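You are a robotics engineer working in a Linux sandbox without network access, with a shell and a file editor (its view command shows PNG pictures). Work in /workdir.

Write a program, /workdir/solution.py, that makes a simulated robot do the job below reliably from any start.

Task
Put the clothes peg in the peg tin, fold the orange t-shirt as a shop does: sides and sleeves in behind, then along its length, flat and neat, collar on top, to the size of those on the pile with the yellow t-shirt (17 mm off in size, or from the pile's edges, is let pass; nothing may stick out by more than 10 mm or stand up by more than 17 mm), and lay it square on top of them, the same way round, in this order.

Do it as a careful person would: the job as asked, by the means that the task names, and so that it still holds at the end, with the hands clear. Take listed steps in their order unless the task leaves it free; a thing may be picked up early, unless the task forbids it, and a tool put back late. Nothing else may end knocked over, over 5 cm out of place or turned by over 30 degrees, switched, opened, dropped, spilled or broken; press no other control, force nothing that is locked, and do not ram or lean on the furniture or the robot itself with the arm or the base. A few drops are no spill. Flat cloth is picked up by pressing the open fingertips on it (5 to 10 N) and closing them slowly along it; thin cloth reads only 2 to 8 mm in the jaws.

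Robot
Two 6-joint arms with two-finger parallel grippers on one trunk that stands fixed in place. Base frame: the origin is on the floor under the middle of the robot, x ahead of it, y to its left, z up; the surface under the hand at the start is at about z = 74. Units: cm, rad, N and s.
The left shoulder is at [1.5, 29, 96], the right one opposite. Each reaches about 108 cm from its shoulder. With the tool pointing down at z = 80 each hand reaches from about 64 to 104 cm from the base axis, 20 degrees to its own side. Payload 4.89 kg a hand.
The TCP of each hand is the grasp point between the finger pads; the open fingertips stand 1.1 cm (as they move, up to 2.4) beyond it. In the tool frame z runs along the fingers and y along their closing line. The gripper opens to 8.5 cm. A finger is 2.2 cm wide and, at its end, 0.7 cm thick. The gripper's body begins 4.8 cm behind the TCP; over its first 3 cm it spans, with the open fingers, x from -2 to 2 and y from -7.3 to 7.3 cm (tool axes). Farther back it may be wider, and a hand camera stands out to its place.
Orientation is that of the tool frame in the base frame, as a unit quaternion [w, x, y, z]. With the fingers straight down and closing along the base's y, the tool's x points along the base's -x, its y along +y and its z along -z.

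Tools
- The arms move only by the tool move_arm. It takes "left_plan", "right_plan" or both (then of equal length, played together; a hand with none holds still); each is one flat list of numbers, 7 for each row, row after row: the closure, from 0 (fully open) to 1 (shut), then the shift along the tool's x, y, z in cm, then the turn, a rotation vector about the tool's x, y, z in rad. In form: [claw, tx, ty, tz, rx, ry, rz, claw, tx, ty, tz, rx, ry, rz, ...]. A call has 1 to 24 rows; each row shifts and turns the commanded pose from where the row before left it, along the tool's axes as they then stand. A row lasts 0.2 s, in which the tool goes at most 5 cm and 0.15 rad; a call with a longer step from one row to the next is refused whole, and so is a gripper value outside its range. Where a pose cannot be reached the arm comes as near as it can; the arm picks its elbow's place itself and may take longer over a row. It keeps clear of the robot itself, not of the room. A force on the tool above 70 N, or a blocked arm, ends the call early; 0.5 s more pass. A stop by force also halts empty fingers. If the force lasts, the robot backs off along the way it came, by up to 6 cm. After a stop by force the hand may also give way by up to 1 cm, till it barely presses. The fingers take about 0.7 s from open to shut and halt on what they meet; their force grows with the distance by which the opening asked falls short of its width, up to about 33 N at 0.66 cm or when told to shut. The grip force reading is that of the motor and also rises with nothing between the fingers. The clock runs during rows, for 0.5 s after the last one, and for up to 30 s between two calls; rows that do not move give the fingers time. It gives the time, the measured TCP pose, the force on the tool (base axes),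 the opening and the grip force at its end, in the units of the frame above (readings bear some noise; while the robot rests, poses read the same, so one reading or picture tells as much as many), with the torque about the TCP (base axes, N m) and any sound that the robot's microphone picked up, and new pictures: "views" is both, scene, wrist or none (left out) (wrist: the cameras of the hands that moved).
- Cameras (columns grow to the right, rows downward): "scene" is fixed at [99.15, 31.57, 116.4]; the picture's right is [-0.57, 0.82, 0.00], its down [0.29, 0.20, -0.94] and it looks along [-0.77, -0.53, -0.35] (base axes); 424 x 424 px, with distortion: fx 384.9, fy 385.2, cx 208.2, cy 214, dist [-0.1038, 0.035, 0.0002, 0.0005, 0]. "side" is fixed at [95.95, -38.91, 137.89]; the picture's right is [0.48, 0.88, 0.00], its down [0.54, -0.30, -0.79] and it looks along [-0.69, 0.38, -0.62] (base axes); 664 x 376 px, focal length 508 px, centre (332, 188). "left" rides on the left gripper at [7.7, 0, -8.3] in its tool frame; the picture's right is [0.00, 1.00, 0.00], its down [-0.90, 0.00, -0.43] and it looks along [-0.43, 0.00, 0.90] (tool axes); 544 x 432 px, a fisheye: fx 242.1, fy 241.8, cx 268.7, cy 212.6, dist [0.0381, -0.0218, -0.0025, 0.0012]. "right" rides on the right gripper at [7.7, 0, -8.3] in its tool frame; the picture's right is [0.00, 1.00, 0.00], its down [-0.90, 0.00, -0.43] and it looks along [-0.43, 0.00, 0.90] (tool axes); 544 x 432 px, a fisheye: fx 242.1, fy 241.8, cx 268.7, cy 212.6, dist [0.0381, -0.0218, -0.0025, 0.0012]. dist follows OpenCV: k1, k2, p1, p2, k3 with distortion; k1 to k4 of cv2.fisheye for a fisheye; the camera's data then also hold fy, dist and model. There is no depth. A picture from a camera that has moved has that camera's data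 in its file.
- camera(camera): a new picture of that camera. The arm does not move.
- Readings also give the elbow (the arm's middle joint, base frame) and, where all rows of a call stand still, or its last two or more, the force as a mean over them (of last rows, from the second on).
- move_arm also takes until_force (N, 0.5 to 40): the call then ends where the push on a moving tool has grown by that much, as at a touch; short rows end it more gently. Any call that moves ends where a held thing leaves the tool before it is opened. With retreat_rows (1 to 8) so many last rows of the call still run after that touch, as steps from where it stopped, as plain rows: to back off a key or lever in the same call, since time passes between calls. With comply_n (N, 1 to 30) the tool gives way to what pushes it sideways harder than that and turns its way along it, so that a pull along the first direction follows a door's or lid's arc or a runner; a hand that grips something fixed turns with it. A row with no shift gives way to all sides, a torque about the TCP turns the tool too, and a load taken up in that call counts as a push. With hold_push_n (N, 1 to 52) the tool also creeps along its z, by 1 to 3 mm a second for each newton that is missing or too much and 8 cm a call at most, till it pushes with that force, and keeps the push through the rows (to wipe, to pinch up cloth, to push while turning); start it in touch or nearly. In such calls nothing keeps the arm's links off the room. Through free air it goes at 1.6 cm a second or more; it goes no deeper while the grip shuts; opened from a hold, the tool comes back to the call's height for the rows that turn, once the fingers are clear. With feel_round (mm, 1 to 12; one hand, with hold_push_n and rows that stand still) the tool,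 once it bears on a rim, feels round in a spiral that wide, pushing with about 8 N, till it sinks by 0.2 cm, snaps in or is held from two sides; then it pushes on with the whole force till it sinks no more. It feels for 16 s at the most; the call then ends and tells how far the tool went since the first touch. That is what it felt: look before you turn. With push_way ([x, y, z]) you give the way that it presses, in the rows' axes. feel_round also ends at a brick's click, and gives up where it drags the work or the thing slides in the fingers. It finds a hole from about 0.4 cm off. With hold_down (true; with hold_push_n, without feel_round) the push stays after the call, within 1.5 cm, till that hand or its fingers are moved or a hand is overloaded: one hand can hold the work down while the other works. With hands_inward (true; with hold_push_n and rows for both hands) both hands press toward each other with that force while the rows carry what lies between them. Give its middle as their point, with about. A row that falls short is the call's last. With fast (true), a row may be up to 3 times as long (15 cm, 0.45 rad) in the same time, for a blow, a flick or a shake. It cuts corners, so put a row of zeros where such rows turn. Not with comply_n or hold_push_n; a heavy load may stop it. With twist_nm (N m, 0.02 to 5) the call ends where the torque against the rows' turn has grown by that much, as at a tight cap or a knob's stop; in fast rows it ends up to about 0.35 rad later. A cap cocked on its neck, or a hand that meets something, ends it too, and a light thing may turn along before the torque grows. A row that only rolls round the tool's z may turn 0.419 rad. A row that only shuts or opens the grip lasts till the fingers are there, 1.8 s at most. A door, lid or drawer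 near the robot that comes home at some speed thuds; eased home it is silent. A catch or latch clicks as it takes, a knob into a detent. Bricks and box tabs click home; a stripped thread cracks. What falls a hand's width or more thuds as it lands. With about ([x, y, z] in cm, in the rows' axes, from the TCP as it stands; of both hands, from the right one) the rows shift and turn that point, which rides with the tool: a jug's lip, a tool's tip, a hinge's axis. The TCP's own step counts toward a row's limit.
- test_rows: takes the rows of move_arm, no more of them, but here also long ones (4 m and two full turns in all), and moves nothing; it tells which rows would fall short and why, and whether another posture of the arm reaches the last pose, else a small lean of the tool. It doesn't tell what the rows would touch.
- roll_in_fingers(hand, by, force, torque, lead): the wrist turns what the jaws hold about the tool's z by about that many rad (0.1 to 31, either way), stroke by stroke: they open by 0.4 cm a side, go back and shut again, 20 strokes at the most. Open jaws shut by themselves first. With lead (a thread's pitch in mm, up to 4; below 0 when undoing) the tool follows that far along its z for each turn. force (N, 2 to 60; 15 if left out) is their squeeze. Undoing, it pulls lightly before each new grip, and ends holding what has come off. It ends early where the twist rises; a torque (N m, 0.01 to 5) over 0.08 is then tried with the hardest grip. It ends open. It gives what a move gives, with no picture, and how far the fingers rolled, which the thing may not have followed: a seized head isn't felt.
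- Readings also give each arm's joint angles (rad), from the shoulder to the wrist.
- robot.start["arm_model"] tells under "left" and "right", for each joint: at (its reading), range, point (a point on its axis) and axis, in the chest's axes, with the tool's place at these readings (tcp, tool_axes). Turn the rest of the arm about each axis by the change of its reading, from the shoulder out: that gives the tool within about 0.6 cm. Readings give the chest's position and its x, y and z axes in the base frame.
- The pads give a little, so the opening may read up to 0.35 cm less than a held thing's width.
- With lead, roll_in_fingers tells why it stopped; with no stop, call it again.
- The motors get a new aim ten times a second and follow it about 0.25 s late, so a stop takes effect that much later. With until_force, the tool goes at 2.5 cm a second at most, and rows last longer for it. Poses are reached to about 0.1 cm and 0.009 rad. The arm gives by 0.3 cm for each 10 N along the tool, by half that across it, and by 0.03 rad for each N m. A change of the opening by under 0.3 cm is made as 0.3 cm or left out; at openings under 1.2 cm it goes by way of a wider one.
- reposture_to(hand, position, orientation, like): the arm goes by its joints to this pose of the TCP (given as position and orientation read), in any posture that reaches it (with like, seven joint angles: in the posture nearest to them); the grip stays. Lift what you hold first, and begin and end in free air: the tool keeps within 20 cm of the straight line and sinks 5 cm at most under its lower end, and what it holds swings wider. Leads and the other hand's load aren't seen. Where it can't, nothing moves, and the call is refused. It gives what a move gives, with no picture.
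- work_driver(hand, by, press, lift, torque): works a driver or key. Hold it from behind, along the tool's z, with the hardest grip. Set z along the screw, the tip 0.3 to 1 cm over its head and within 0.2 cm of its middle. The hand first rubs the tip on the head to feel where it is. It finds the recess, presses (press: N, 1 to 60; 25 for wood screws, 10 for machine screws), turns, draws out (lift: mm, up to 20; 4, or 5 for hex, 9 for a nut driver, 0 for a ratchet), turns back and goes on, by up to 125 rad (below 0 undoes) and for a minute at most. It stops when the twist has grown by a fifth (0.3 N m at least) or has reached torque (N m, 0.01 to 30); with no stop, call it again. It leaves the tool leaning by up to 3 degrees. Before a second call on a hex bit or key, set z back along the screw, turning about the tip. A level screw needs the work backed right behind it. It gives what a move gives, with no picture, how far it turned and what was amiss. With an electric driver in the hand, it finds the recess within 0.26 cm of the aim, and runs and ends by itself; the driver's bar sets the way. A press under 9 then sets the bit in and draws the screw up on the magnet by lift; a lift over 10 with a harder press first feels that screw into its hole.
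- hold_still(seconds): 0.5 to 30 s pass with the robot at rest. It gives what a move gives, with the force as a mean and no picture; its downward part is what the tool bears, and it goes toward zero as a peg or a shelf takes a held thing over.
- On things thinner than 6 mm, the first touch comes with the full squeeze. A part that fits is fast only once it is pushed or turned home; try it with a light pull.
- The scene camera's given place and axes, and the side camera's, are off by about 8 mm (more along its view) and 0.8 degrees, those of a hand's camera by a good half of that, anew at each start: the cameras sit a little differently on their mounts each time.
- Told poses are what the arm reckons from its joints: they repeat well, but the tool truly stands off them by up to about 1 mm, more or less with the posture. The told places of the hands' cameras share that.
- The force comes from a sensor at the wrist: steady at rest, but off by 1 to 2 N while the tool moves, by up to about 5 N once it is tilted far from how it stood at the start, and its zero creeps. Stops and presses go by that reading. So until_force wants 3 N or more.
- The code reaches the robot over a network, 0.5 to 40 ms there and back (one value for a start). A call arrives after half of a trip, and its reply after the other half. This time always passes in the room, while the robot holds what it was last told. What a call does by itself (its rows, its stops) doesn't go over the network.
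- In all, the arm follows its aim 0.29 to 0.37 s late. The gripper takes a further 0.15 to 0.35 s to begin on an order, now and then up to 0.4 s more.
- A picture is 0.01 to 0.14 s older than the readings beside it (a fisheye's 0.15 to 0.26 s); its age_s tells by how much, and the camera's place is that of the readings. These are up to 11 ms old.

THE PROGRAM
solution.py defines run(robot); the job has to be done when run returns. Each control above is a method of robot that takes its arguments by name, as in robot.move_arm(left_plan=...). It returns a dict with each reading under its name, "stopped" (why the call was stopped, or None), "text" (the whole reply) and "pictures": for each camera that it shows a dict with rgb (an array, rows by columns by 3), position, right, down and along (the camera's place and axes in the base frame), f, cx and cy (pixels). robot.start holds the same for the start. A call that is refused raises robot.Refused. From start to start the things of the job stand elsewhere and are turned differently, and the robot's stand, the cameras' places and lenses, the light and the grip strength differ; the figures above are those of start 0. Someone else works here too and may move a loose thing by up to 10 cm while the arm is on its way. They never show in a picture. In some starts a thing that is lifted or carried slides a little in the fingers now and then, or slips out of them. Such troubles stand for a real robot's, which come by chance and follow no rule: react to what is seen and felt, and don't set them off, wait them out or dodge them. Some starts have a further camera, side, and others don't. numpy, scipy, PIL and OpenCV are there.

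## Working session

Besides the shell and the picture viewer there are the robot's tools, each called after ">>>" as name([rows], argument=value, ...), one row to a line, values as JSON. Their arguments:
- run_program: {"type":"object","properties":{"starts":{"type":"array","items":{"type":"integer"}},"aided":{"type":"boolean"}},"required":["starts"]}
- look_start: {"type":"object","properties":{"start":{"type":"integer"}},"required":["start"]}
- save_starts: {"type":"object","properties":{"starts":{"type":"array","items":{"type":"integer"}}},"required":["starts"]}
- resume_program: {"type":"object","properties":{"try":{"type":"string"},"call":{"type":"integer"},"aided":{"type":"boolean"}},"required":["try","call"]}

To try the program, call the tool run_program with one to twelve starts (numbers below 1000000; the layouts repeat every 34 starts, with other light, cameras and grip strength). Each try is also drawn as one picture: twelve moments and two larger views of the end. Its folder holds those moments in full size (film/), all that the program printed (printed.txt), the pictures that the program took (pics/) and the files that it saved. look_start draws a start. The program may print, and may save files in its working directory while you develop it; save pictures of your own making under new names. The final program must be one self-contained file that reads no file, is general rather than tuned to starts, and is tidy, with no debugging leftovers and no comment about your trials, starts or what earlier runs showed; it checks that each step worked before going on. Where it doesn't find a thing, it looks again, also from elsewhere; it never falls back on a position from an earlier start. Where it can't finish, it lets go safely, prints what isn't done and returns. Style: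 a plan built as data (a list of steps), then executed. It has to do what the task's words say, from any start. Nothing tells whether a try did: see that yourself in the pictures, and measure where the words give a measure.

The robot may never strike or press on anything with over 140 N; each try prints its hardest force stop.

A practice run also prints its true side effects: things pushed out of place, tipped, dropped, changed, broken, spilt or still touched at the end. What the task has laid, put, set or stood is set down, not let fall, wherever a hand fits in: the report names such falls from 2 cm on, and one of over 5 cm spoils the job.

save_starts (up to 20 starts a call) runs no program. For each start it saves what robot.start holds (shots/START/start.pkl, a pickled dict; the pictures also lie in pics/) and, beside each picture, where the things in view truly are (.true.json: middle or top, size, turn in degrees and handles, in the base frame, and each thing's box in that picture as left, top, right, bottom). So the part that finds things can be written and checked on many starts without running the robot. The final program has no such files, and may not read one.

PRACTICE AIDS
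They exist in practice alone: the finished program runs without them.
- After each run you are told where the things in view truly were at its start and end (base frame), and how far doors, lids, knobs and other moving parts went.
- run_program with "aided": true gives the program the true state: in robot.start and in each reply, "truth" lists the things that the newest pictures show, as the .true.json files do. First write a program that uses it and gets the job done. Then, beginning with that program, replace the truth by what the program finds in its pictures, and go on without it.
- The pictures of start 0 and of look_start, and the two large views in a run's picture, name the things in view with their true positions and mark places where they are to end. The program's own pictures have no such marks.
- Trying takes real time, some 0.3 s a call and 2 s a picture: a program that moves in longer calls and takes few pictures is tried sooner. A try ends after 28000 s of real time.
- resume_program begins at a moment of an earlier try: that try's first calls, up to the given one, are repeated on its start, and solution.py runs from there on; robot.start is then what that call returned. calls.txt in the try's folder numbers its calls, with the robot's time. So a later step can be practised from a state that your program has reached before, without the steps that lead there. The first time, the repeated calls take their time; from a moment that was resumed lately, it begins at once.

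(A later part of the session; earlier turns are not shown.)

View /workdir/dev/m.jpg

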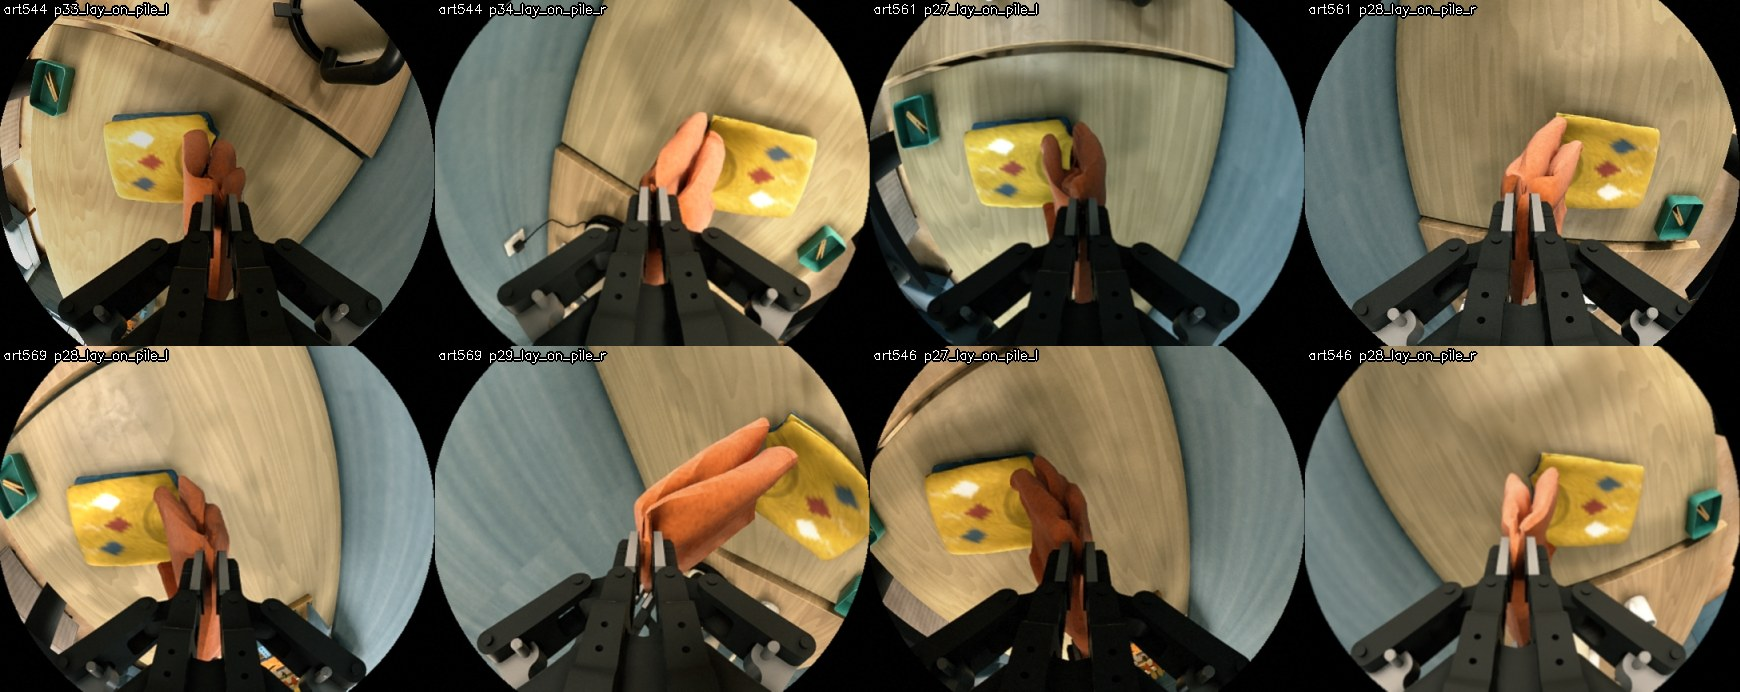

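```bash
cd /workdir && wc -l src/*.py && cat src/f_steps.py
```

```text
  289 src/a_arms.py
  193 src/b_pictures.py
  211 src/c_finding.py
  136 src/d_handling.py
  152 src/e_table.py
  543 src/f_steps.py
 1524 total


# ---------------------------------------------------------------- the table and the peg

def survey(bench):
    """Looks the table over with both hand cameras, sets them right against each other and finds the things."""
    def shirt_in(view):
        shape = find_shirt(bench.colours(view, Grid(bench.shirt, 60, 2), TABLE + 3), bench.shirt)
        return shape and shape.centre

    found = [centre for centre in (shirt_in(bench.view(hand)) for hand in HANDS) if centre is not None]
    bench.shirt = min(found, key=lambda centre: norm(centre - bench.shirt)) if found else bench.search(shirt_in, bench.shirt, "orange shirt")
    stations = [("left", (2, 26), 48, 0), ("left", (0, 8), 34, -100), ("left", (4, 6), 44, 60),
                ("right", (-2, 6), 46, 85), ("right", (12, -16), 48, 0), ("right", (0, -14), 32, -90)]
    pictures = [(hand, bench.look(hand, bench.shirt + offset, height, yaw).picture) for hand, offset, height, yaw in stations]
    bench.mounts = calibrated_mounts(pictures, bench.shirt)
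    views = [View(picture, bench.mounts[hand]) for hand, picture in pictures]
    bench.shirt = next(centre for centre in (*map(shirt_in, views[3:]), bench.shirt) if centre is not None)
    bench.edge = find_edge(views, bench.shirt)

    def sought(finder, z, what):
        grid = Grid(bench.edge.world((25, 15)), 42, 4)
        return (finder([bench.colours(view, grid, z) for view in views[:4]])
                or bench.search(lambda view: finder([bench.colours(view, grid, z)]), bench.edge.world((20, 22)), what))

    bench.pile = sought(find_pile, TABLE + 3.4, "pile")
    bench.tin = sought(lambda plans: next(filter(None, map(find_tin, plans)), None), TABLE + 3, "peg tin")
    bench.peg = sought(lambda plans: find_peg(plans, (bench.shirt + bench.tin.origin) / 2), TABLE + 1, "clothes peg")
    bench.map_table(views)


def tin_in(bench, view):
    return find_tin(bench.colours(view, Grid(bench.tin.origin, 24, 5), TABLE + 3.5))


def peg_is_in_tin(bench):
    def finder(view):
        tin = tin_in(bench, view)
        if tin is None:
            return None
        bench.tin = tin
        colours = bench.colours(view, Grid(tin.origin, 6, 6), TABLE + 1.4)
        wood = (colours.red > -0.2) & (colours.yellow > -0.05) & (norm(colours.grid.places - tin.origin) < 4.6)
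        return colours.grid.area(colours.grid.opened(wood, 0.2)) > 3

    return bench.search(finder, bench.tin.origin, "peg tin", 28)


def take_peg(bench):
    """Picks the peg up, after a last look from close above it; gives the hand that holds it."""
    arms = bench.arms

    def finder(view):
        return find_peg([bench.colours(view, Grid(bench.peg.origin, 24, 6), TABLE + 1)], bench.peg.origin)

    bench.peg = bench.search(finder, bench.peg.origin, "clothes peg", 32, "left")
    for _ in range(4):
        hand = "left" if norm(bench.peg.origin - SHOULDER["left"][:2]) < 88 else "right"
        yaw = (bench.peg.angle + 110) % 180 - 110
        arms.travel({hand: (*reachable(hand, at(bench.peg.origin, TABLE + 11), pointing_down(yaw)), 4.4),
                     OTHER[hand]: bench.parked(OTHER[hand], bench.peg.origin)}, rest=1)
        aimed, seen = bench.peg, finder(bench.view(hand))
        bench.peg = seen or bench.search(finder, aimed.origin, "clothes peg", 32)
        if seen and norm(seen.origin - aimed.origin) < 1.5:
            break
    else:
        raise Trouble("the clothes peg does not show in one place")
    bench.refuge = bench.peg.origin, 10
    axes = pointing_down(yaw + (bench.peg.angle - yaw + 90) % 180 - 90)
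    arms.move({hand: [reachable(hand, at(bench.peg.origin, TABLE + 3), axes)]})
    arms.move({hand: [(at(bench.peg.origin, TABLE + 0.35),)]}, until_force=8)
    arms.move({hand: [(None, None, 0.0)]})
    if not 0.9 < arms.width(hand) < 2.4:
        let_go(arms, {hand: (0, 0)}, 4.4)
        raise Trouble("the peg is not in the jaws")
    arms.move({hand: [(arms.tip(hand) + 9 * UP,)]})
    return hand


def put_peg_in_tin(bench):
    """Sets the peg down on the tin's floor, from corner to corner."""
    arms = bench.arms
    if peg_is_in_tin(bench):
        return
    hand = take_peg(bench)
    for _ in range(4):
        aimed = bench.tin
        seen = (tin_in(bench, bench.look(hand, aimed.origin, 27, -15 * SIDE[hand], None, park=False))
                or tin_in(bench, bench.look(hand, aimed.origin, 45, 0, None, park=False)))
        if seen is None:
            raise Trouble("the peg tin is not to be seen")
        bench.tin = seen
        if norm(seen.origin - aimed.origin) < 2.5:
            break
    axes = pointing_down((bench.tin.angle + 15 * SIDE[hand]) % 90 - 45 - 15 * SIDE[hand])
    arms.move({hand: [reachable(hand, at(bench.tin.origin, z), axes) for z in (TABLE + 8, TABLE + 5)]})
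    arms.move({hand: [(at(bench.tin.origin, TABLE + 0.85),)]}, until_force=5)
    if arms.tip(hand)[2] > TABLE + 2.2:
        raise Trouble("the peg does not get down into the tin")
    let_go(arms, {hand: (0, 0)}, 3.4)


# ---------------------------------------------------------------- spreading the shirt

def loose_end(shape):
    """A bite at the corner of the cloth that sticks out farthest, along its more open side."""
    rays = shape.outline - shape.centre
    corner = np.argmax(norm(rays) + 0.15 * rays @ heading(-60))
    tip = shape.outline[corner]
    sides = []
    for way in (1, -1):
        run = np.roll(shape.outline, -corner, 0)[::way]
        near, far = (run[np.argmax(norm(run - tip) * (np.arange(len(run)) > 0) > cm)] for cm in (4, 6.5))
        along = unit(near - tip)
        sides.append((norm(far - shape.centre), Bite(tip + 4.0 * along + 1.9 * way * across(along), -along, -40)))
    return max(sides, key=lambda side: side[0])[1]


def drag_along(arms, line, twist):
    """Lets the shirt hang from the right hand, twisted so that its far sleeve lands last in line, and draws it out on the table."""
    arms.travel({"right": reachable("right", at(line.world((8, 0)), TABLE + 50), pointing_down(line.angle + twist))}, rest=3)
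    arms.move({"right": [reachable("right", at(line.world((ahead, 0)), TABLE + height), pointing_down(line.angle + share * twist))
                         for ahead, height, share in ((0, 43.5, 1), (21.5, 23, 0.7), (43, 3.5, 0))]})
    check_held(arms, ["right"])


def stretch_out(bench, bite, twist):
    """Draws the shirt out by a bite, takes the end that trails, and lays it down taut over the table's edge."""
    arms = bench.arms
    line = bench.room_for([(-4, 13), (10, 14), (25, 12), (45, 4)], [Task(["left"], (0, 7), ASIDE), Task(["right"], (43, 0), None)],
                          [], (-90, -80, -70), (2, 4))
    pinch(arms, {"right": bite}, 4.2, bench.pile.top - TABLE + 0.4 if bench.clearance(bite.anchor) < 1 else 0.2)
    arms.move({"right": [reachable("right", at(arms.tip("right"), TABLE + 24), arms.axes("right"))]})
    drag_along(arms, line, twist)
    view = bench.look("left", line.world((-3, 3)), 40, line.angle, park=False)
    trail = find_shirt(bench.colours(view, Grid(line.origin, 26, 6), TABLE + 0.8), line.world((8, 0)))
    if trail is None:
        raise Trouble("the trailing end of the shirt is not to be seen")
    inward = np.sign(twist) * line.left
    end = trail.outline[np.argmin(trail.outline @ (line.ahead + 0.35 * inward))]
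    pinch(arms, {"left": Bite(end + 2.3 * line.ahead + 2.0 * inward, -inward, line.angle)}, 4.2)

    lay = bench.room_for([(0, 17), (16, 17), (22, 24), (28, 23), (39, 19)], [], [Hold(0, 21, 38), Hold(37, 15, 1.5)],
                         (0, 5, -5, 10), (-4, -4))
    span = Span(arms)
    span.half = min(span.half, 20.4)
    span.move([(span.frame, TABLE + 22), (lay.moved(8), TABLE + 38), (lay, TABLE + 38)])
    span.tauten(21.8)
    span.move([(lay, TABLE + 30), (lay.moved(13), TABLE + 26), (lay.moved(28), TABLE + 11.6)])
    span.half = min(span.half, 15)
    span.move([(lay.moved(37), TABLE + 1.5)])
    let_go(arms, dict.fromkeys(HANDS, (0, 0)), 4.2)
    bench.shirt = lay.world((24, 0))


def lay_by_hem(bench, shape, hem):
    """Lifts the shirt by both corners of its hem and lays it where the hands can fold it."""
    arms = bench.arms
    tasks = [Task(HANDS, (40, 15 * way), ASIDE) for way in (1, -1)]
    holds = [Hold(-2, 14.5, 45.5), Hold(40, 14.5, 1), Hold(41.5, 6, 1, AHEAD), Hold(0.5, 6, 2), Hold(18.5, 6.5, 1, AHEAD)]
    lay = bench.room_for([NECK_POINT, SHOULDER_POINT, (11, 22), (18, 24), (20, BODY_HALF), (43.3, BODY_HALF)], tasks,
                         holds, (0, -10, -5, *range(5, 71, 5)), (2, 20), [(-4, 18), (11, 19)])
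    upright = np.sign(hem.left[1])
    bites = {}
    for hand in HANDS:
        way = upright * SIDE[hand]
        side = hem.local(shape.edge(hem.world((-4, 0)), way * hem.left))[1] - way * 1.4
        anchor = shape.edge(hem.world((-8, side)), hem.ahead) - 2.2 * hem.ahead
        bites[hand] = Bite(anchor, hem.ahead, bearing(upright * hem.ahead) - lay.angle - 1)
    pinch(arms, bites, 3.2)
    span = Span(arms)
    hang = lay.moved(-2)
    span.move([(Frame(span.frame.origin - 4 * hem.ahead, span.frame.angle), TABLE + 8), (hang.moved(14), TABLE + 31),
               (hang.moved(4), TABLE + 45.5), (hang, TABLE + 45.5)])
    span.tauten(BODY_HALF + 1)
    span.half -= 0.6
    span.move([(hang, TABLE + 39), (lay.moved(34), TABLE + 6), (lay.moved(40.3), TABLE + 0.7)], rest=1)
    let_go(arms, dict.fromkeys(HANDS, 3 * lay.ahead))
    bench.shirt = lay.world((21, 0))


def spread_shirt(bench):
    """Brings the shirt to lie flat and face down, with its hem away from the robot."""
    lays, twists = 0, itertools.cycle((60, -60))
    for _ in range(7):
        shape = bench.see_shirt()
        axis, hem = find_flat_shirt(shape), find_hem(shape)
        if lays and axis is not None and not shape.face_up:
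            bench.axis = axis
            return
        lays = lays + 1 if hem is not None and lays < 2 else 0
        if lays:
            lay_by_hem(bench, shape, hem)
        elif bench.axis and shape.grid.area(shape.mask) < 600:   # folded up: it falls open when taken by its top layer
            stretch_out(bench, Bite(shape.centre, heading(-90), 0), next(twists))
        else:
            stretch_out(bench, loose_end(shape), next(twists))
        bench.axis = None
    raise Trouble("the shirt does not get flat")


# ---------------------------------------------------------------- folding

def fold_over(bench, anchor, outward, crease, draw, height):
    """Pinches an edge and lays it over a crease so far beside the shirt's middle line, drawn toward the collar by so much."""
    arms, axis = bench.arms, bench.axis
    hand = bench.nearer_hand(anchor)
    arms.travel({OTHER[hand]: bench.parked(OTHER[hand], axis.world((20, 0)))})
    pinch(arms, {hand: Bite(anchor, outward, axis.angle)}, 2.8)
    along, aside = axis.local(anchor)
    target = axis.world((along - draw, 2 * crease - aside))
    middle, spoke = (anchor + target) / 2, (anchor - target) / 2
    yaw = yaw_of(arms.axes(hand))
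    mirror = yaw + (2 * (axis.angle - yaw) + 90) % 180 - 90
    arms.move({hand: [reachable(hand, at(middle + spoke * np.cos(angle), TABLE + np.interp(angle, (0, np.pi), (0.6, height))
                                         + 0.9 * norm(spoke) * np.sin(angle)), pointing_down(yaw if angle < 1.5 else mirror))
                      for angle in np.radians([30, 60, 90, 120, 150, 180])]}, step=3, rest=1)
    check_held(arms, [hand])
    return hand


def fold_side(bench, way):
    """Folds a side in by its corner of the hem, which is pinched from the side where there is room for a finger."""
    axis, shape = bench.axis, bench.see_shirt()
    outward = way * axis.left
    anchor = shape.edge(axis.world((SHIRT_LENGTH - 3, 0)), outward) - 2.0 * outward
    anchor = shape.edge(anchor - 8 * axis.ahead, axis.ahead) - 2.4 * axis.ahead
    cramped = bench.clearance(anchor + 3 * outward) < 2.0
    hand = fold_over(bench, anchor, axis.ahead if cramped else outward, way * (bench.pile.width / 2 - HEM_IN), -0.3, 1.1)
    let_go(bench.arms, {hand: -1.5 * outward}, rise=0.3)


HEM_IN, SLEEVE_BITE, SLEEVE_DRAW, STRIP_IN = 1.6, 3.3, 1.4, 0.3


def fold_sleeve(bench, way, inset, height):
    """Folds a sleeve in by its outer edge, near the armpit's end of it, and draws it on till the shoulder is narrow enough."""
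    arms, axis, shape = bench.arms, bench.axis, bench.see_shirt()
    local = axis.local(shape.outline) * (1, way)
    local = local[local[:, 0] < 25]
    station = np.clip(local[local[:, 1] > local[:, 1].max() - 4.5, 0].max() - SLEEVE_BITE, 11, 16.5)
    ends = [shape.edge(axis.world((station + shift, 0)), way * axis.left) for shift in (-1.2, 0, 1.2)]
    outward = unit(way * axis.left + np.clip(way * (ends[0] - ends[2]) @ axis.left / 2.4, -0.2, 0.4) * axis.ahead)
    half = bench.pile.width / 2
    hand = fold_over(bench, ends[1] - 2.0 * outward, outward, way * (half - inset), SLEEVE_DRAW, height)
    middle = axis.world((8, 4 * way))
    shoulder = find_shirt(bench.colours(bench.view(hand), Grid(middle, 16, 6), TABLE + 1.6), middle)
    excess = shoulder and (way * axis.local(shoulder.outline)[:, 1])[axis.local(shoulder.outline)[:, 0] < 11].max() - (half - STRIP_IN)
    pull = min(1.5 * (excess or 0), 1.4, way * axis.local(arms.tip(hand)[:2])[1] + half - 2.4)
    if pull > 0.3:
        arms.move({hand: [(arms.tip(hand) - at(pull * (way * axis.left + 0.4 * axis.ahead), 0),)]}, step=2)
    let_go(arms, {hand: -1.5 * way * axis.left}, rise=0.3)


def folded_in(bench, way, stations, spare):
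    """Whether a side of the shirt is no wider than the pile, with so much to spare, at stations along it."""
    reach = half_widths(bench.see_shirt(TABLE + 0.8), bench.axis, stations, [way])
    return bench.pile.width / 2 - 4.5 < reach.min() and reach.max() < bench.pile.width / 2 + spare


side_is_in = partial(folded_in, stations=(38, 40), spare=1.2)
sleeve_is_in = partial(folded_in, stations=range(5, 40, 2), spare=2.0)


HEM_BITE, HEM_SHORT, PACKET_BITE = 2.0, -2.0, 3.5


def twin_bites(anchors, axis):
    """Bites for both hands at the far end of something that lies along an axis, with their cameras outward."""
    return {hand: Bite(anchors[hand], axis.ahead, axis.angle - 90 * SIDE[hand]) for hand in HANDS}


def fold_length(bench):
    """Takes the hem in both hands and lays it over to the collar."""
    arms = bench.arms
    shape = bench.see_shirt(TABLE + 0.9)
    axis = straightened(shape, bench.axis, (7, 10, 13, 16, 30, 34, 38))
    axis = axis.moved(axis.local(shape.outline)[:, 0].min() - NECK_POINT[0])
    aside = max(half_widths(shape, axis, [SHIRT_LENGTH - 2.5]).mean() - 2.2, 4.6)
    anchors = {hand: shape.edge(axis.world((30, SIDE[hand] * aside)), axis.ahead) - HEM_BITE * axis.ahead for hand in HANDS}
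    pinch(arms, twin_bites(anchors, axis), HEM_BITE + 1.2, 0.3)
    span = Span(arms, rigid=True)
    span.half = norm(anchors["left"] - anchors["right"]) / 2 + 0.2
    start, end = axis.local(span.frame.origin)[0], HEM_SHORT + HEM_BITE
    middle, radius = (start + end) / 2, (start - end) / 2
    span.move([(axis.moved(middle + radius * np.cos(angle)), TABLE + 1.5 + 0.6 * radius * np.sin(angle))
               for angle in np.radians([30, 60, 90, 120, 150])] + [(axis.moved(end), TABLE + 1.8)], step=3.5, rest=1)
    let_go(arms, dict.fromkeys(HANDS, -2.5 * axis.ahead))
    bench.axis, bench.shirt = axis, axis.world((10, 0))


def bounds(shape, frame):
    """The least and the greatest coordinates of a silhouette in a frame."""
    local = frame.local(shape.outline)
    return np.array([local.min(0), local.max(0)])


def has_pile_size(bench):
    shape = bench.see_shirt(TABLE + 1.1)
    size = np.ptp(bounds(shape, straightened(shape, bench.axis, (6, 9, 12, 15, 18))), axis=0)
    return (np.abs(size - (bench.pile.length, bench.pile.width)) < 2.2).all()


# ---------------------------------------------------------------- the pile

def shortfall(pile):
    """The shift that brings the pile's far corners within the reach of both hands."""
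    spokes = [SHOULDER[hand][:2] - pile.frame.world((11.5, 6.5 * SIDE[hand])) for hand in HANDS]
    spoke = max(spokes, key=norm)
    return unit(spoke) * max(0, norm(spoke) - 107.6)


def pile_in_reach(bench):
    return norm(shortfall(bench.pile)) < 1.0


def draw_pile_near(bench):
    """Where the pile stands too far off, slides it nearer under the fingertips."""
    bench.see_pile()
    if pile_in_reach(bench):
        return
    arms, pile, shift = bench.arms, bench.pile, shortfall(bench.pile)
    bench.pile_home = bench.pile_home or pile.frame
    hand = bench.nearer_hand(pile.frame.origin)
    spot = pile.frame.origin + unit(shift) * np.clip(norm(pile.frame.origin - SHOULDER[hand][:2]) - 96, 1, 8)
    tip, axes = reachable(hand, at(spot, pile.top + 3), pointing_down(bearing(outward_of(hand, spot))))
    arms.travel({hand: (*reachable(hand, tip + 4 * UP, axes), 7.0), OTHER[hand]: bench.parked(OTHER[hand], spot)})
    arms.move({hand: [(tip, axes)]})
    arms.move({hand: [(at(spot, pile.top - 2.5),)]}, step=0.5, until_force=10)
    arms.move({hand: [(arms.tip(hand) - 0.25 * UP,), (arms.tip(hand) + at(shift + 2.5 * unit(shift), -0.25),)]}, step=0.8)
    arms.move({hand: [(arms.tip(hand) + 8 * UP,)]})
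    bench.pile = pile._replace(frame=Frame(pile.frame.origin + shift, pile.frame.angle))
    bench.see_pile()


def pile_is_home(bench):
    return bench.pile_home is None or norm(bench.pile.frame.origin - bench.pile_home.origin) < 3.8


def put_pile_back(bench):
    """Pushes the pile to where it stood, with both fingertips low down on one of its sides."""
    if pile_is_home(bench):
        return
    arms, pile = bench.arms, bench.pile
    covered = norm(bench.shirt - pile.frame.origin) < 8
    before = bench.see_shirt(pile.top + 1.6).centre if covered else None
    shift = bench.pile_home.origin - pile.frame.origin
    shift -= 1.5 * unit(shift)
    half = np.array([pile.length, pile.width]) / 2
    ray = pile.frame.local(pile.frame.origin - shift) / half
    face = np.abs(ray) == np.abs(ray).max()
    inward = unit(pile.frame.origin - pile.frame.world(ray * face))
    contact = pile.frame.world(np.where(face, np.sign(ray), np.clip(ray / np.abs(ray).max(), -0.55, 0.55)) * half) - 1.2 * inward
    hand = bench.nearer_hand(contact)
    axes = leaned(pointing_down(bearing(inward)), 22, inward)

    def pose(offset, height):
        return reachable(hand, at(contact + offset, TABLE + height), axes)

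    arms.travel({hand: (*pose(-3 * inward, 14), 4.5), OTHER[hand]: bench.parked(OTHER[hand], pile.frame.origin)})
    arms.move({hand: [pose(-3 * inward, 7)]})
    arms.move({hand: [pose(-3 * inward, 0.7), pose(0, 0.7), pose(shift / 2, 0.7), pose(shift, 0.7)]}, until_force=20)
    arms.move({hand: [reachable(hand, arms.tip(hand) + at(-2.5 * inward, height), axes) for height in (0, 12)]})
    bench.pile = pile._replace(frame=Frame(pile.frame.origin + shift, pile.frame.angle))
    if covered:
        bench.shirt = bench.pile.frame.origin
        bench.pile = pile._replace(frame=Frame(pile.frame.origin + bench.see_shirt(pile.top + 1.6).centre - before, pile.frame.angle))
    else:
        bench.see_pile()


def slant_over(pile, hand):
    """How far the fingers have to swing to the pile's left for the hand to get over its far end."""
    axes = reachable(hand, at(pile.frame.world((10, 6.5 * SIDE[hand])), pile.top + 19), pointing_down(0))[1]
    return np.clip(np.degrees(np.arcsin(axes[:2, 2] @ pile.frame.left)), -24, 24)


def hanging_off_centre(bench, views):
    """How far the packet that hangs over the pile is to the left of the pile's middle line."""
    frame, sides = bench.pile.frame, []
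    for hand, view in views.items():
        colours = bench.colours(view, Grid(frame.world((11, 5 * SIDE[hand])), 14, 8), bench.pile.top + 8)
        cloth = max(colours.grid.blobs(colours.cloth(), 3), key=np.sum, default=None)
        sides.append(0 if cloth is None else np.percentile(SIDE[hand] * frame.local(colours.grid.places[cloth])[:, 1], 99.7))
    return (sides[0] - sides[1]) / 2 if all(6 < side < 13 for side in sides) else 0


def lay_on_pile(bench):
    """Lifts the packet by its fold and lays it on the pile toward the robot, which turns it face up."""
    arms = bench.arms
    shape = bench.see_shirt(TABLE + 1.1)
    axis = straightened(shape, bench.axis, (6, 9, 12, 15, 18))
    if abs(bench.axis.local(axis.world((12, 0)))[1]) < 1.5:
        axis = bench.axis
    fold = np.mean([axis.local(shape.edge(axis.world((10, aside)), axis.ahead))[0] for aside in (-5, 0, 5)])
    length = fold - bounds(shape, axis)[0, 0] + 1.3
    grip = axis.moved(fold - PACKET_BITE)
    bites = twin_bites({hand: grip.world((0, 6.5 * SIDE[hand])) for hand in HANDS}, axis)
    pinch(arms, {hand: bite._replace(swing=slant_over(bench.pile, hand) * axis.left) for hand, bite in bites.items()},
          PACKET_BITE + 1.5, 0.4)
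    span = Span(arms, rigid=True)
    span.half = 6.65
    span.move([(grip.moved(-1.5), TABLE + 7), (grip.moved(-10.5), TABLE + 18), (grip.moved(-13.5), TABLE + 22),
               (grip.moved(-11.5), TABLE + 27)], step=3.5)
    for _ in range(3):
        pile, top = bench.pile.frame, bench.pile.top
        span.move([(pile.moved(length / 2), top + length - 1.5)], step=4, rest=1)
        views = {hand: bench.view(hand) for hand in HANDS}
        seen = bench.pile_in(views["left"])
        if seen is None or norm(seen.frame.origin - pile.origin) < 2:
            break
        bench.pile = seen
    line = pile.moved(0, -hanging_off_centre(bench, views))
    span.move([(line.moved(length / 2), top + length - 1.5)], step=0.5, rest=2)
    span.move([(line.moved(length / 2 - 2.5), top + length - 6), (line.moved(7.0 - length / 2), top + 3.8),
               (line.moved(3.8 - length / 2), top + 1.1)], step=3, rest=1)
    let_go(arms, dict.fromkeys(HANDS, -3.5 * pile.ahead), rise=0.3)
    bench.shirt = pile.origin


def on_pile_within(bench, slack):
    """Whether the shirt lies face up with each of its edges so near to the pile's."""
    shape = bench.see_shirt(bench.pile.top + 1.6)
    off = bounds(shape, bench.pile.frame) - np.outer((-1, 1), half_size(bench.pile))
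    return shape.face_up and np.abs(off).max() < slack


lies_on_pile = partial(on_pile_within, slack=6.0)
lies_square = partial(on_pile_within, slack=1.9)


def relief(bench):
    """Places on the packet, short of its rim and its neck, and their heights."""
    centre = bench.pile.frame.origin
    views = [bench.look(bench.nearer_hand(centre), centre + (0, aside), 31) for aside in (-6, 6)]
    grid = Grid(centre, 17, 8)
    shape = find_shirt(bench.colours(views[0], grid, bench.pile.top + 2), centre)
    if shape is None:
        raise Trouble("the shirt is not on the pile")
    neck = bench.pile.frame.world((bench.pile.length / 2, 0))
    inside = (shape.depths > 1.6) & (norm(grid.places - neck) > 5.5)
    heights = height_map(views, grid, bench.pile.top + np.arange(0, 6.5, 0.1)) * (shape.depths > 0.6)
    return grid.places[inside], ndimage.grey_opening(heights, 2 * grid.per_cm)[inside]


def pat_flat(bench):
    """Presses the highest parts of the packet down with the fingertips."""
    arms, hand = bench.arms, bench.nearer_hand(bench.pile.frame.origin)
    axes = pointing_down(bench.pile.frame.angle)
    for enough in (0.5, 0.8):
        places, heights = relief(bench)
        lofts = heights - np.median(heights)
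        if np.percentile(lofts, 99) < enough:
            return
        for _ in range(4):
            if lofts.max() < 0.5:
                break
            spot = places[lofts > lofts.max() - 0.15]
            spot = spot[np.argmin(norm(spot - np.median(spot, 0)))]
            above = reachable(hand, at(spot, heights.max() + 1.5), axes)
            arms.travel({hand: (above[0] + 2 * UP, above[1], 1.4)})
            arms.move({hand: [above]})
            arms.move({hand: [(at(spot, bench.pile.top + 0.8),)]}, step=0.5, until_force=6)
            arms.move({hand: [(above[0] + 2 * UP,)]}, step=2)
            lofts[norm(places - spot) < 4] = 0


# ---------------------------------------------------------------- the plan

def set_down(bench):
    """Lays whatever the hands hold down on the table, and opens them."""
    arms, (place, height) = bench.arms, bench.refuge
    carrier = next(filter(arms.holds, HANDS[::-1]), None)
    for hand in HANDS:
        if hand != carrier:
            let_go(arms, {hand: (0, 0)}, 4.2)
            arms.travel({hand: bench.parked(hand, place)})
    if carrier:
        axes = pointing_down(yaw_of(arms.axes(carrier)))
        arms.move({carrier: [reachable(carrier, at(xy, TABLE + z), axes)
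                             for xy, z in ((arms.tip(carrier), height), (place, height), (place, 6))]})
        arms.move({carrier: [(at(place, TABLE + 0.4),)]}, until_force=4)
        let_go(arms, {carrier: (0, 0)}, 4.2)


# A step's action is followed by its check, if it has one. Each time that either fails, the next of the step's remedies
# names the step to go on from; when none is left, the plan is given up.
Step = namedtuple("Step", "aim action check remedies")
AGAIN = None
SPREAD = "spread the shirt face down"
PLAN = [
    Step("find the things on the table", survey, None, [AGAIN]),
    Step("put the peg in the tin", put_peg_in_tin, peg_is_in_tin, [AGAIN] * 5),
    Step(SPREAD, spread_shirt, None, [AGAIN]),
    Step("fold the right side in", partial(fold_side, way=-1), partial(side_is_in, way=-1), [AGAIN, SPREAD]),
    Step("fold the left side in", partial(fold_side, way=1), partial(side_is_in, way=1), [AGAIN, SPREAD]),
    Step("fold the left sleeve in", partial(fold_sleeve, way=1, inset=0.8, height=1.2), partial(sleeve_is_in, way=1), [AGAIN, SPREAD]),
    Step("fold the right sleeve in", partial(fold_sleeve, way=-1, inset=1.35, height=1.9), partial(sleeve_is_in, way=-1), [AGAIN, SPREAD]),
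    Step("fold the shirt along its length", fold_length, has_pile_size, [SPREAD]),
    Step("bring the pile within reach", draw_pile_near, pile_in_reach, [AGAIN] * 3),
    Step("lay the shirt on the pile", lay_on_pile, lies_on_pile, [SPREAD]),
    Step("have the shirt lie flat and square", pat_flat, lies_square, []),
]
CLEARING_UP = [
    Step("leave the pile where it stood", put_pile_back, pile_is_home, [AGAIN] * 2),
]


def succeeds(bench, aim, action, check=None):
    """Does an action and checks it; one that only missed its hold is repeated at once."""
    for _ in range(3):
        try:
            action(bench)
            if check and not check(bench):
                raise Trouble("the result is not as it should be")
            return True
        except Trouble as trouble:
            print(f"Could not {aim}: {trouble}.")
            if not isinstance(trouble, Missed):
                break
    return False


def carry_out(bench, plan):
    """Goes through the steps of a plan; gives the aims that it did not get to."""
    aims, remedies = [step.aim for step in plan], [list(step.remedies) for step in plan]
    index = 0
    while index < len(plan):
        aim, action, check, _ = plan[index]
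        if succeeds(bench, aim, action, check):
            index += 1
            continue
        succeeds(bench, "set down what the hands hold", set_down)
        if not remedies[index]:
            break
        index = aims.index(remedies[index].pop(0) or aim)
    return aims[index:]


def run(robot):
    bench = Bench(robot)
    undone = carry_out(bench, PLAN) + carry_out(bench, CLEARING_UP)
    print("Not done: " + "; ".join(undone) + "." if undone else "Done.")
```

```bash
cd /workdir && cat src/c_finding.py
```

```text
# ---------------------------------------------------------------- finding things

# The flat shirt: ahead from the middle of its neck toward the hem, and to the left.
SHIRT_LENGTH, BODY_HALF = 42.6, 16.0
NECK_POINT, SHOULDER_POINT, CUFF_TOP, CUFF_BOTTOM, ARMPIT = np.array(
    [(-1.6, 5.5), (2.7, 13.5), (8.5, 23.0), (16.3, 20.0), (15.8, 15.7)])
SHIRT_OUTLINE = mirrored([(0, 0), NECK_POINT, SHOULDER_POINT, CUFF_TOP, CUFF_BOTTOM, ARMPIT, (SHIRT_LENGTH, BODY_HALF)])
# A folded shirt: ahead from its middle toward the collar, and to the left, in halves of its length and width.
FOLDED_OUTLINE = mirrored([(0.88, 0), (0.91, 0.35), (1.0, 0.57), (0.87, 0.68), (0.8, 1.0), (-0.9, 0.95), (-0.98, 0.85), (-1.0, 0)])

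TIN_SIDE = 11.0

# The pile's length and width are those of its top face, without its rounded rim.
Pile = namedtuple("Pile", "frame length width top")
PILE_RIM = 0.6


def half_size(pile):
    return np.array([pile.length, pile.width]) / 2 + PILE_RIM


class Shape:
    """The orange shirt's silhouette on the table."""

    def __init__(self, colours, mask):
        self.grid, self.table_edge, self.mask = colours.grid, colours.edge, mask
        self.depths = self.grid.depth(mask)
        self.outline = self.grid.outline(mask)
        self.centre = self.grid.places[mask].mean(0)
        self.face_up = self.grid.area(self.grid.opened(mask & colours.white_or_blue(), 0.3)) > 4

    def on_table(self, frame, model):
        """Those of the points given in a frame at which the cloth would not hang over the table's edge."""
        return model[self.table_edge.local(frame.world(model))[:, 0] > 1.5]

    def depth(self, xy):
        return self.grid.sample(self.depths, xy, -10.0)

    def edge(self, start, direction):
        """The last of the cloth along a ray."""
        points = start + np.arange(0, 30, 0.1)[:, None] * direction
        inside = np.flatnonzero(self.depth(points) > 0)
        if not len(inside):
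            raise Trouble("the shirt does not lie where it should")
        return points[inside[-1]]

    def fitted(self, frame, model):
        """The frame, moved so that points given in it lie on the outline, and how far inside each then is."""
        def misfit(change):
            return self.depth(frame.moved(*change).world(model))

        change = np.zeros(3)
        for scale in (2.0, 0.4):
            change = optimize.least_squares(misfit, change, loss="cauchy", f_scale=scale, x_scale=(1, 1, 3)).x
        return frame.moved(*change), misfit(change)


def find_shirt(colours, near):
    """The orange thing nearest to a place, or None."""
    grid = colours.grid
    blobs = [blob for blob in grid.blobs(colours.cloth(), 70) if np.percentile(colours.orange[blob], 80) > 0.15]
    if not blobs:
        return None
    return Shape(colours, min(blobs, key=lambda blob: np.percentile(norm(grid.places[blob] - near), 20)))


def find_edge(views, shirt):
    """The table's front edge: a frame on it whose ahead points into the table."""
    grid = Grid(shirt - (18, 0), 36, 4)
    steps = []
    for view in views:
        image, valid = view.plan(grid, TABLE)
        step = ndimage.gaussian_filter(tints(image) * (3, 2, 1), (1.2, 2, 0), order=(1, 0, 0))
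        steps.append(np.where(ndimage.minimum_filter(valid, 7), np.minimum(norm(step), 0.06), np.nan))
    steps = np.ma.masked_invalid(steps)
    agreed = steps.sum(0).filled(0) / np.maximum(steps.count(0), 4)
    line = spaced([(0, -30), (0, 30)], 0.5)
    frames = [Frame(shirt, angle).moved(-back) for angle in np.arange(-12, 12.1, 1) for back in np.arange(10, 50, 0.25)]
    strengths = np.percentile(grid.sample(agreed, np.array([frame.world(line) for frame in frames])), 30, axis=1)
    backs = np.array([frame.local(shirt)[0] for frame in frames])
    nearest = backs[strengths > 0.62 * strengths.max()].min()
    return frames[np.argmax(strengths * (backs < nearest + 2.5))]


def find_tin(colours):
    """A frame on the middle of the green tin, along one of its sides, or None."""
    for blob in colours.grid.blobs(colours.green(), 25):
        middle, sides, angle = cv2.minAreaRect(np.float32(colours.grid.places[blob]))
        if 8.5 < min(sides) and max(sides) < 18:
            return Frame(middle, angle)
    return None


def find_peg(plans, near):
    """A frame on the peg, ahead along it, or None: a short bar, yellower than the table, with plain table on three sides."""
    grid = plans[0].grid
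    tans, others = [], []
    for colours in plans:
        shirt = grid.grown(grid.opened(colours.cloth(), 1.3), 0.5)
        other = ~(colours.on_table & colours.bare()) & ~shirt
        tan = np.clip(colours.yellow - grid.usual(colours.yellow, 4.5), 0, 0.2)
        tans.append(np.where(colours.valid, tan * ~shirt * (np.abs(colours.orange) < 0.2) * (colours.light > -1.5), np.nan))
        others.append(np.where(colours.valid, np.where(other, 0.2, tan * ~shirt), np.nan))
    tan, other = (np.float32(np.ma.masked_invalid(layers).mean(0).filled(unseen)) for layers, unseen in ((tans, 0), (others, 0.2)))
    likely = np.exp(-(norm(grid.places - near) / 30) ** 2)
    patch = Grid((0, 0), 8, grid.per_cm)

    def mean(image, part):
        return cv2.filter2D(image, -1, np.float32(part / part.sum()))

    best, peg = 0.0, None
    for angle in range(-90, 90, 5):
        along, aside = np.moveaxis(Frame((0, 0), angle).local(patch.places), -1, 0)
        round_it = [(np.abs(along) < 4) & (np.abs(way * aside - 2.4) < 0.9) for way in (1, -1)]
        round_it += [(np.abs(way * along - 6) < 1.5) & (np.abs(aside) < 1) for way in (1, -1)]
        second = np.sort([mean(other, part) for part in round_it], 0)[2]
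        contrast = mean(tan, (np.abs(along) < 3.8) & (np.abs(aside) < 0.9)) - 1.5 * second
        score = contrast * likely * (contrast > 0.07)
        if score.max() > best:
            best, peg = score.max(), Frame(grid.places[np.unravel_index(score.argmax(), score.shape)], angle)
    return peg


def find_pile(plans, known=None):
    """The yellow shirt on its pile, ahead toward its collar, or None; a known pile gives its size and height."""
    sights, guess = [], None
    for colours in plans:
        grid = colours.grid
        mask = max(grid.blobs(colours.yellow_cloth(), 40), key=np.sum, default=None)
        if mask is None:
            continue
        hidden = grid.grown(~colours.valid | grid.opened(colours.cloth(), 1.8), 0.8)
        outline = grid.outline(mask)[::3]
        sights.append((colours.view, np.insert(outline[grid.sample(hidden, outline, 1) < 0.5], 2, colours.z, 1)))
        if guess is None or grid.area(mask) > guess[0]:
            guess = grid.area(mask), grid.places[mask].mean(0)
    if sum(len(points) for _, points in sights) < 40:
        return None
    model = Grid((0, 0), 20, 10)
    usual, firmness = np.array([21.8, 17.9, TABLE + 3.9] if known is None else known[1:]), np.array([3, 3, 12])
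    inside = np.zeros((model.size, model.size), np.uint8)
    cv2.fillPoly(inside, [np.int32(np.round((FOLDED_OUTLINE * usual[:2] / 2 - model.origin) * model.per_cm))[:, ::-1]], 1)
    depths = model.depth(inside > 0)

    def misfit(values):
        points = np.vstack([view.onto(seen, values[5] - 0.8) for view, seen in sights])
        local = Frame(values[:2], values[2]).local(points) * usual[:2] / values[3:5]
        return np.append(model.sample(depths, local, -8.0), (values[3:] - usual) * (firmness if known is None else 30))

    starts = [(*guess[1], angle) for angle in range(0, 360, 45)]
    if known is not None:
        starts = [(*known.frame.origin, known.frame.angle), (*guess[1], known.frame.angle)]
    fit = min((optimize.least_squares(misfit, (*start, *usual), loss="soft_l1", f_scale=0.2, x_scale=(1, 1, 5, 1, 1, 1))
               for start in starts), key=lambda fit: fit.cost)
    if np.median(np.abs(fit.fun)) > 0.4:
        return None
    return Pile(Frame(fit.x[:2], fit.x[2]), *np.clip(fit.x[3:], usual - 0.5, usual + 0.5))


def has_corners(shape, hem, slack):
    return shape.depth(hem.world([(0, BODY_HALF), (0, -BODY_HALF)])).min() > -slack


def find_hem(shape):
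    """A frame on the middle of the hem, ahead out of the shirt, or None: a straight end between two square corners."""
    model = spaced([(-10, BODY_HALF), (0, BODY_HALF), (0, -BODY_HALF), (-10, -BODY_HALF)], 1.0)
    corners = cv2.approxPolyDP(np.float32(shape.outline), 1.2, True)[:, 0]
    best, hem = 0.55, None
    for a, b in zip(corners, np.roll(corners, -1, 0)):
        if norm(b - a) > 12:
            side = Frame((a + b) / 2, bearing(b - a) - 90)
            spare = abs(BODY_HALF - norm(b - a) / 2)
            for shift in (0, spare, -spare):
                frame, misfit = shape.fitted(side.moved(0, shift), model)
                close = np.exp(-(misfit / 2.0) ** 2)
                score = min(close[:8].mean(), close[-8:].mean()) * close[8:-8].mean()
                if score > best and has_corners(shape, frame, 2.0):
                    best, hem = score, frame
    return hem


def find_flat_shirt(shape):
    """The frame of the shirt if it lies open from hem to neck, else None."""
    hem = find_hem(shape)
    if hem is None:
        return None
    body = spaced([(22, BODY_HALF), (SHIRT_LENGTH, BODY_HALF), (SHIRT_LENGTH, -BODY_HALF), (22, -BODY_HALF)], 2.0)
    neck = spaced(mirrored([(0, 0), NECK_POINT, (NECK_POINT + SHOULDER_POINT) / 2])[[2, 1, 0, 4, 3]], 0.7)
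    frame = hem.moved(-SHIRT_LENGTH)
    frame, misfit = shape.fitted(frame, shape.on_table(frame, np.vstack([body, neck])))
    has_shoulders = (shape.depth(frame.world(shape.on_table(frame, spaced([(5, 11), (5, -11)], 2)))) > 0).all()
    fits = np.percentile(np.abs(misfit), 85) < 1.6
    return frame if fits and has_shoulders and has_corners(shape, frame.moved(SHIRT_LENGTH), 3.0) else None


def straightened(shape, frame, stations):
    """The frame, moved onto the middle line of a folded shirt, whose sides are taken at stations along it."""
    for _ in range(2):
        middles = [np.mean([frame.local(shape.edge(frame.world((s, 0)), way * frame.left))[1] for way in (1, -1)])
                   for s in stations]
        slope, offset = np.polyfit(stations, middles, 1)
        frame = frame.moved(0, offset, np.degrees(np.arctan(slope)))
    return frame


def half_widths(shape, frame, stations, ways=(1, -1)):
    """How far the cloth reaches to the left (1) and to the right (-1) at stations along a frame."""
    return np.array([[way * frame.local(shape.edge(frame.world((s, 0)), way * frame.left))[1] for way in ways]
                     for s in stations])
```

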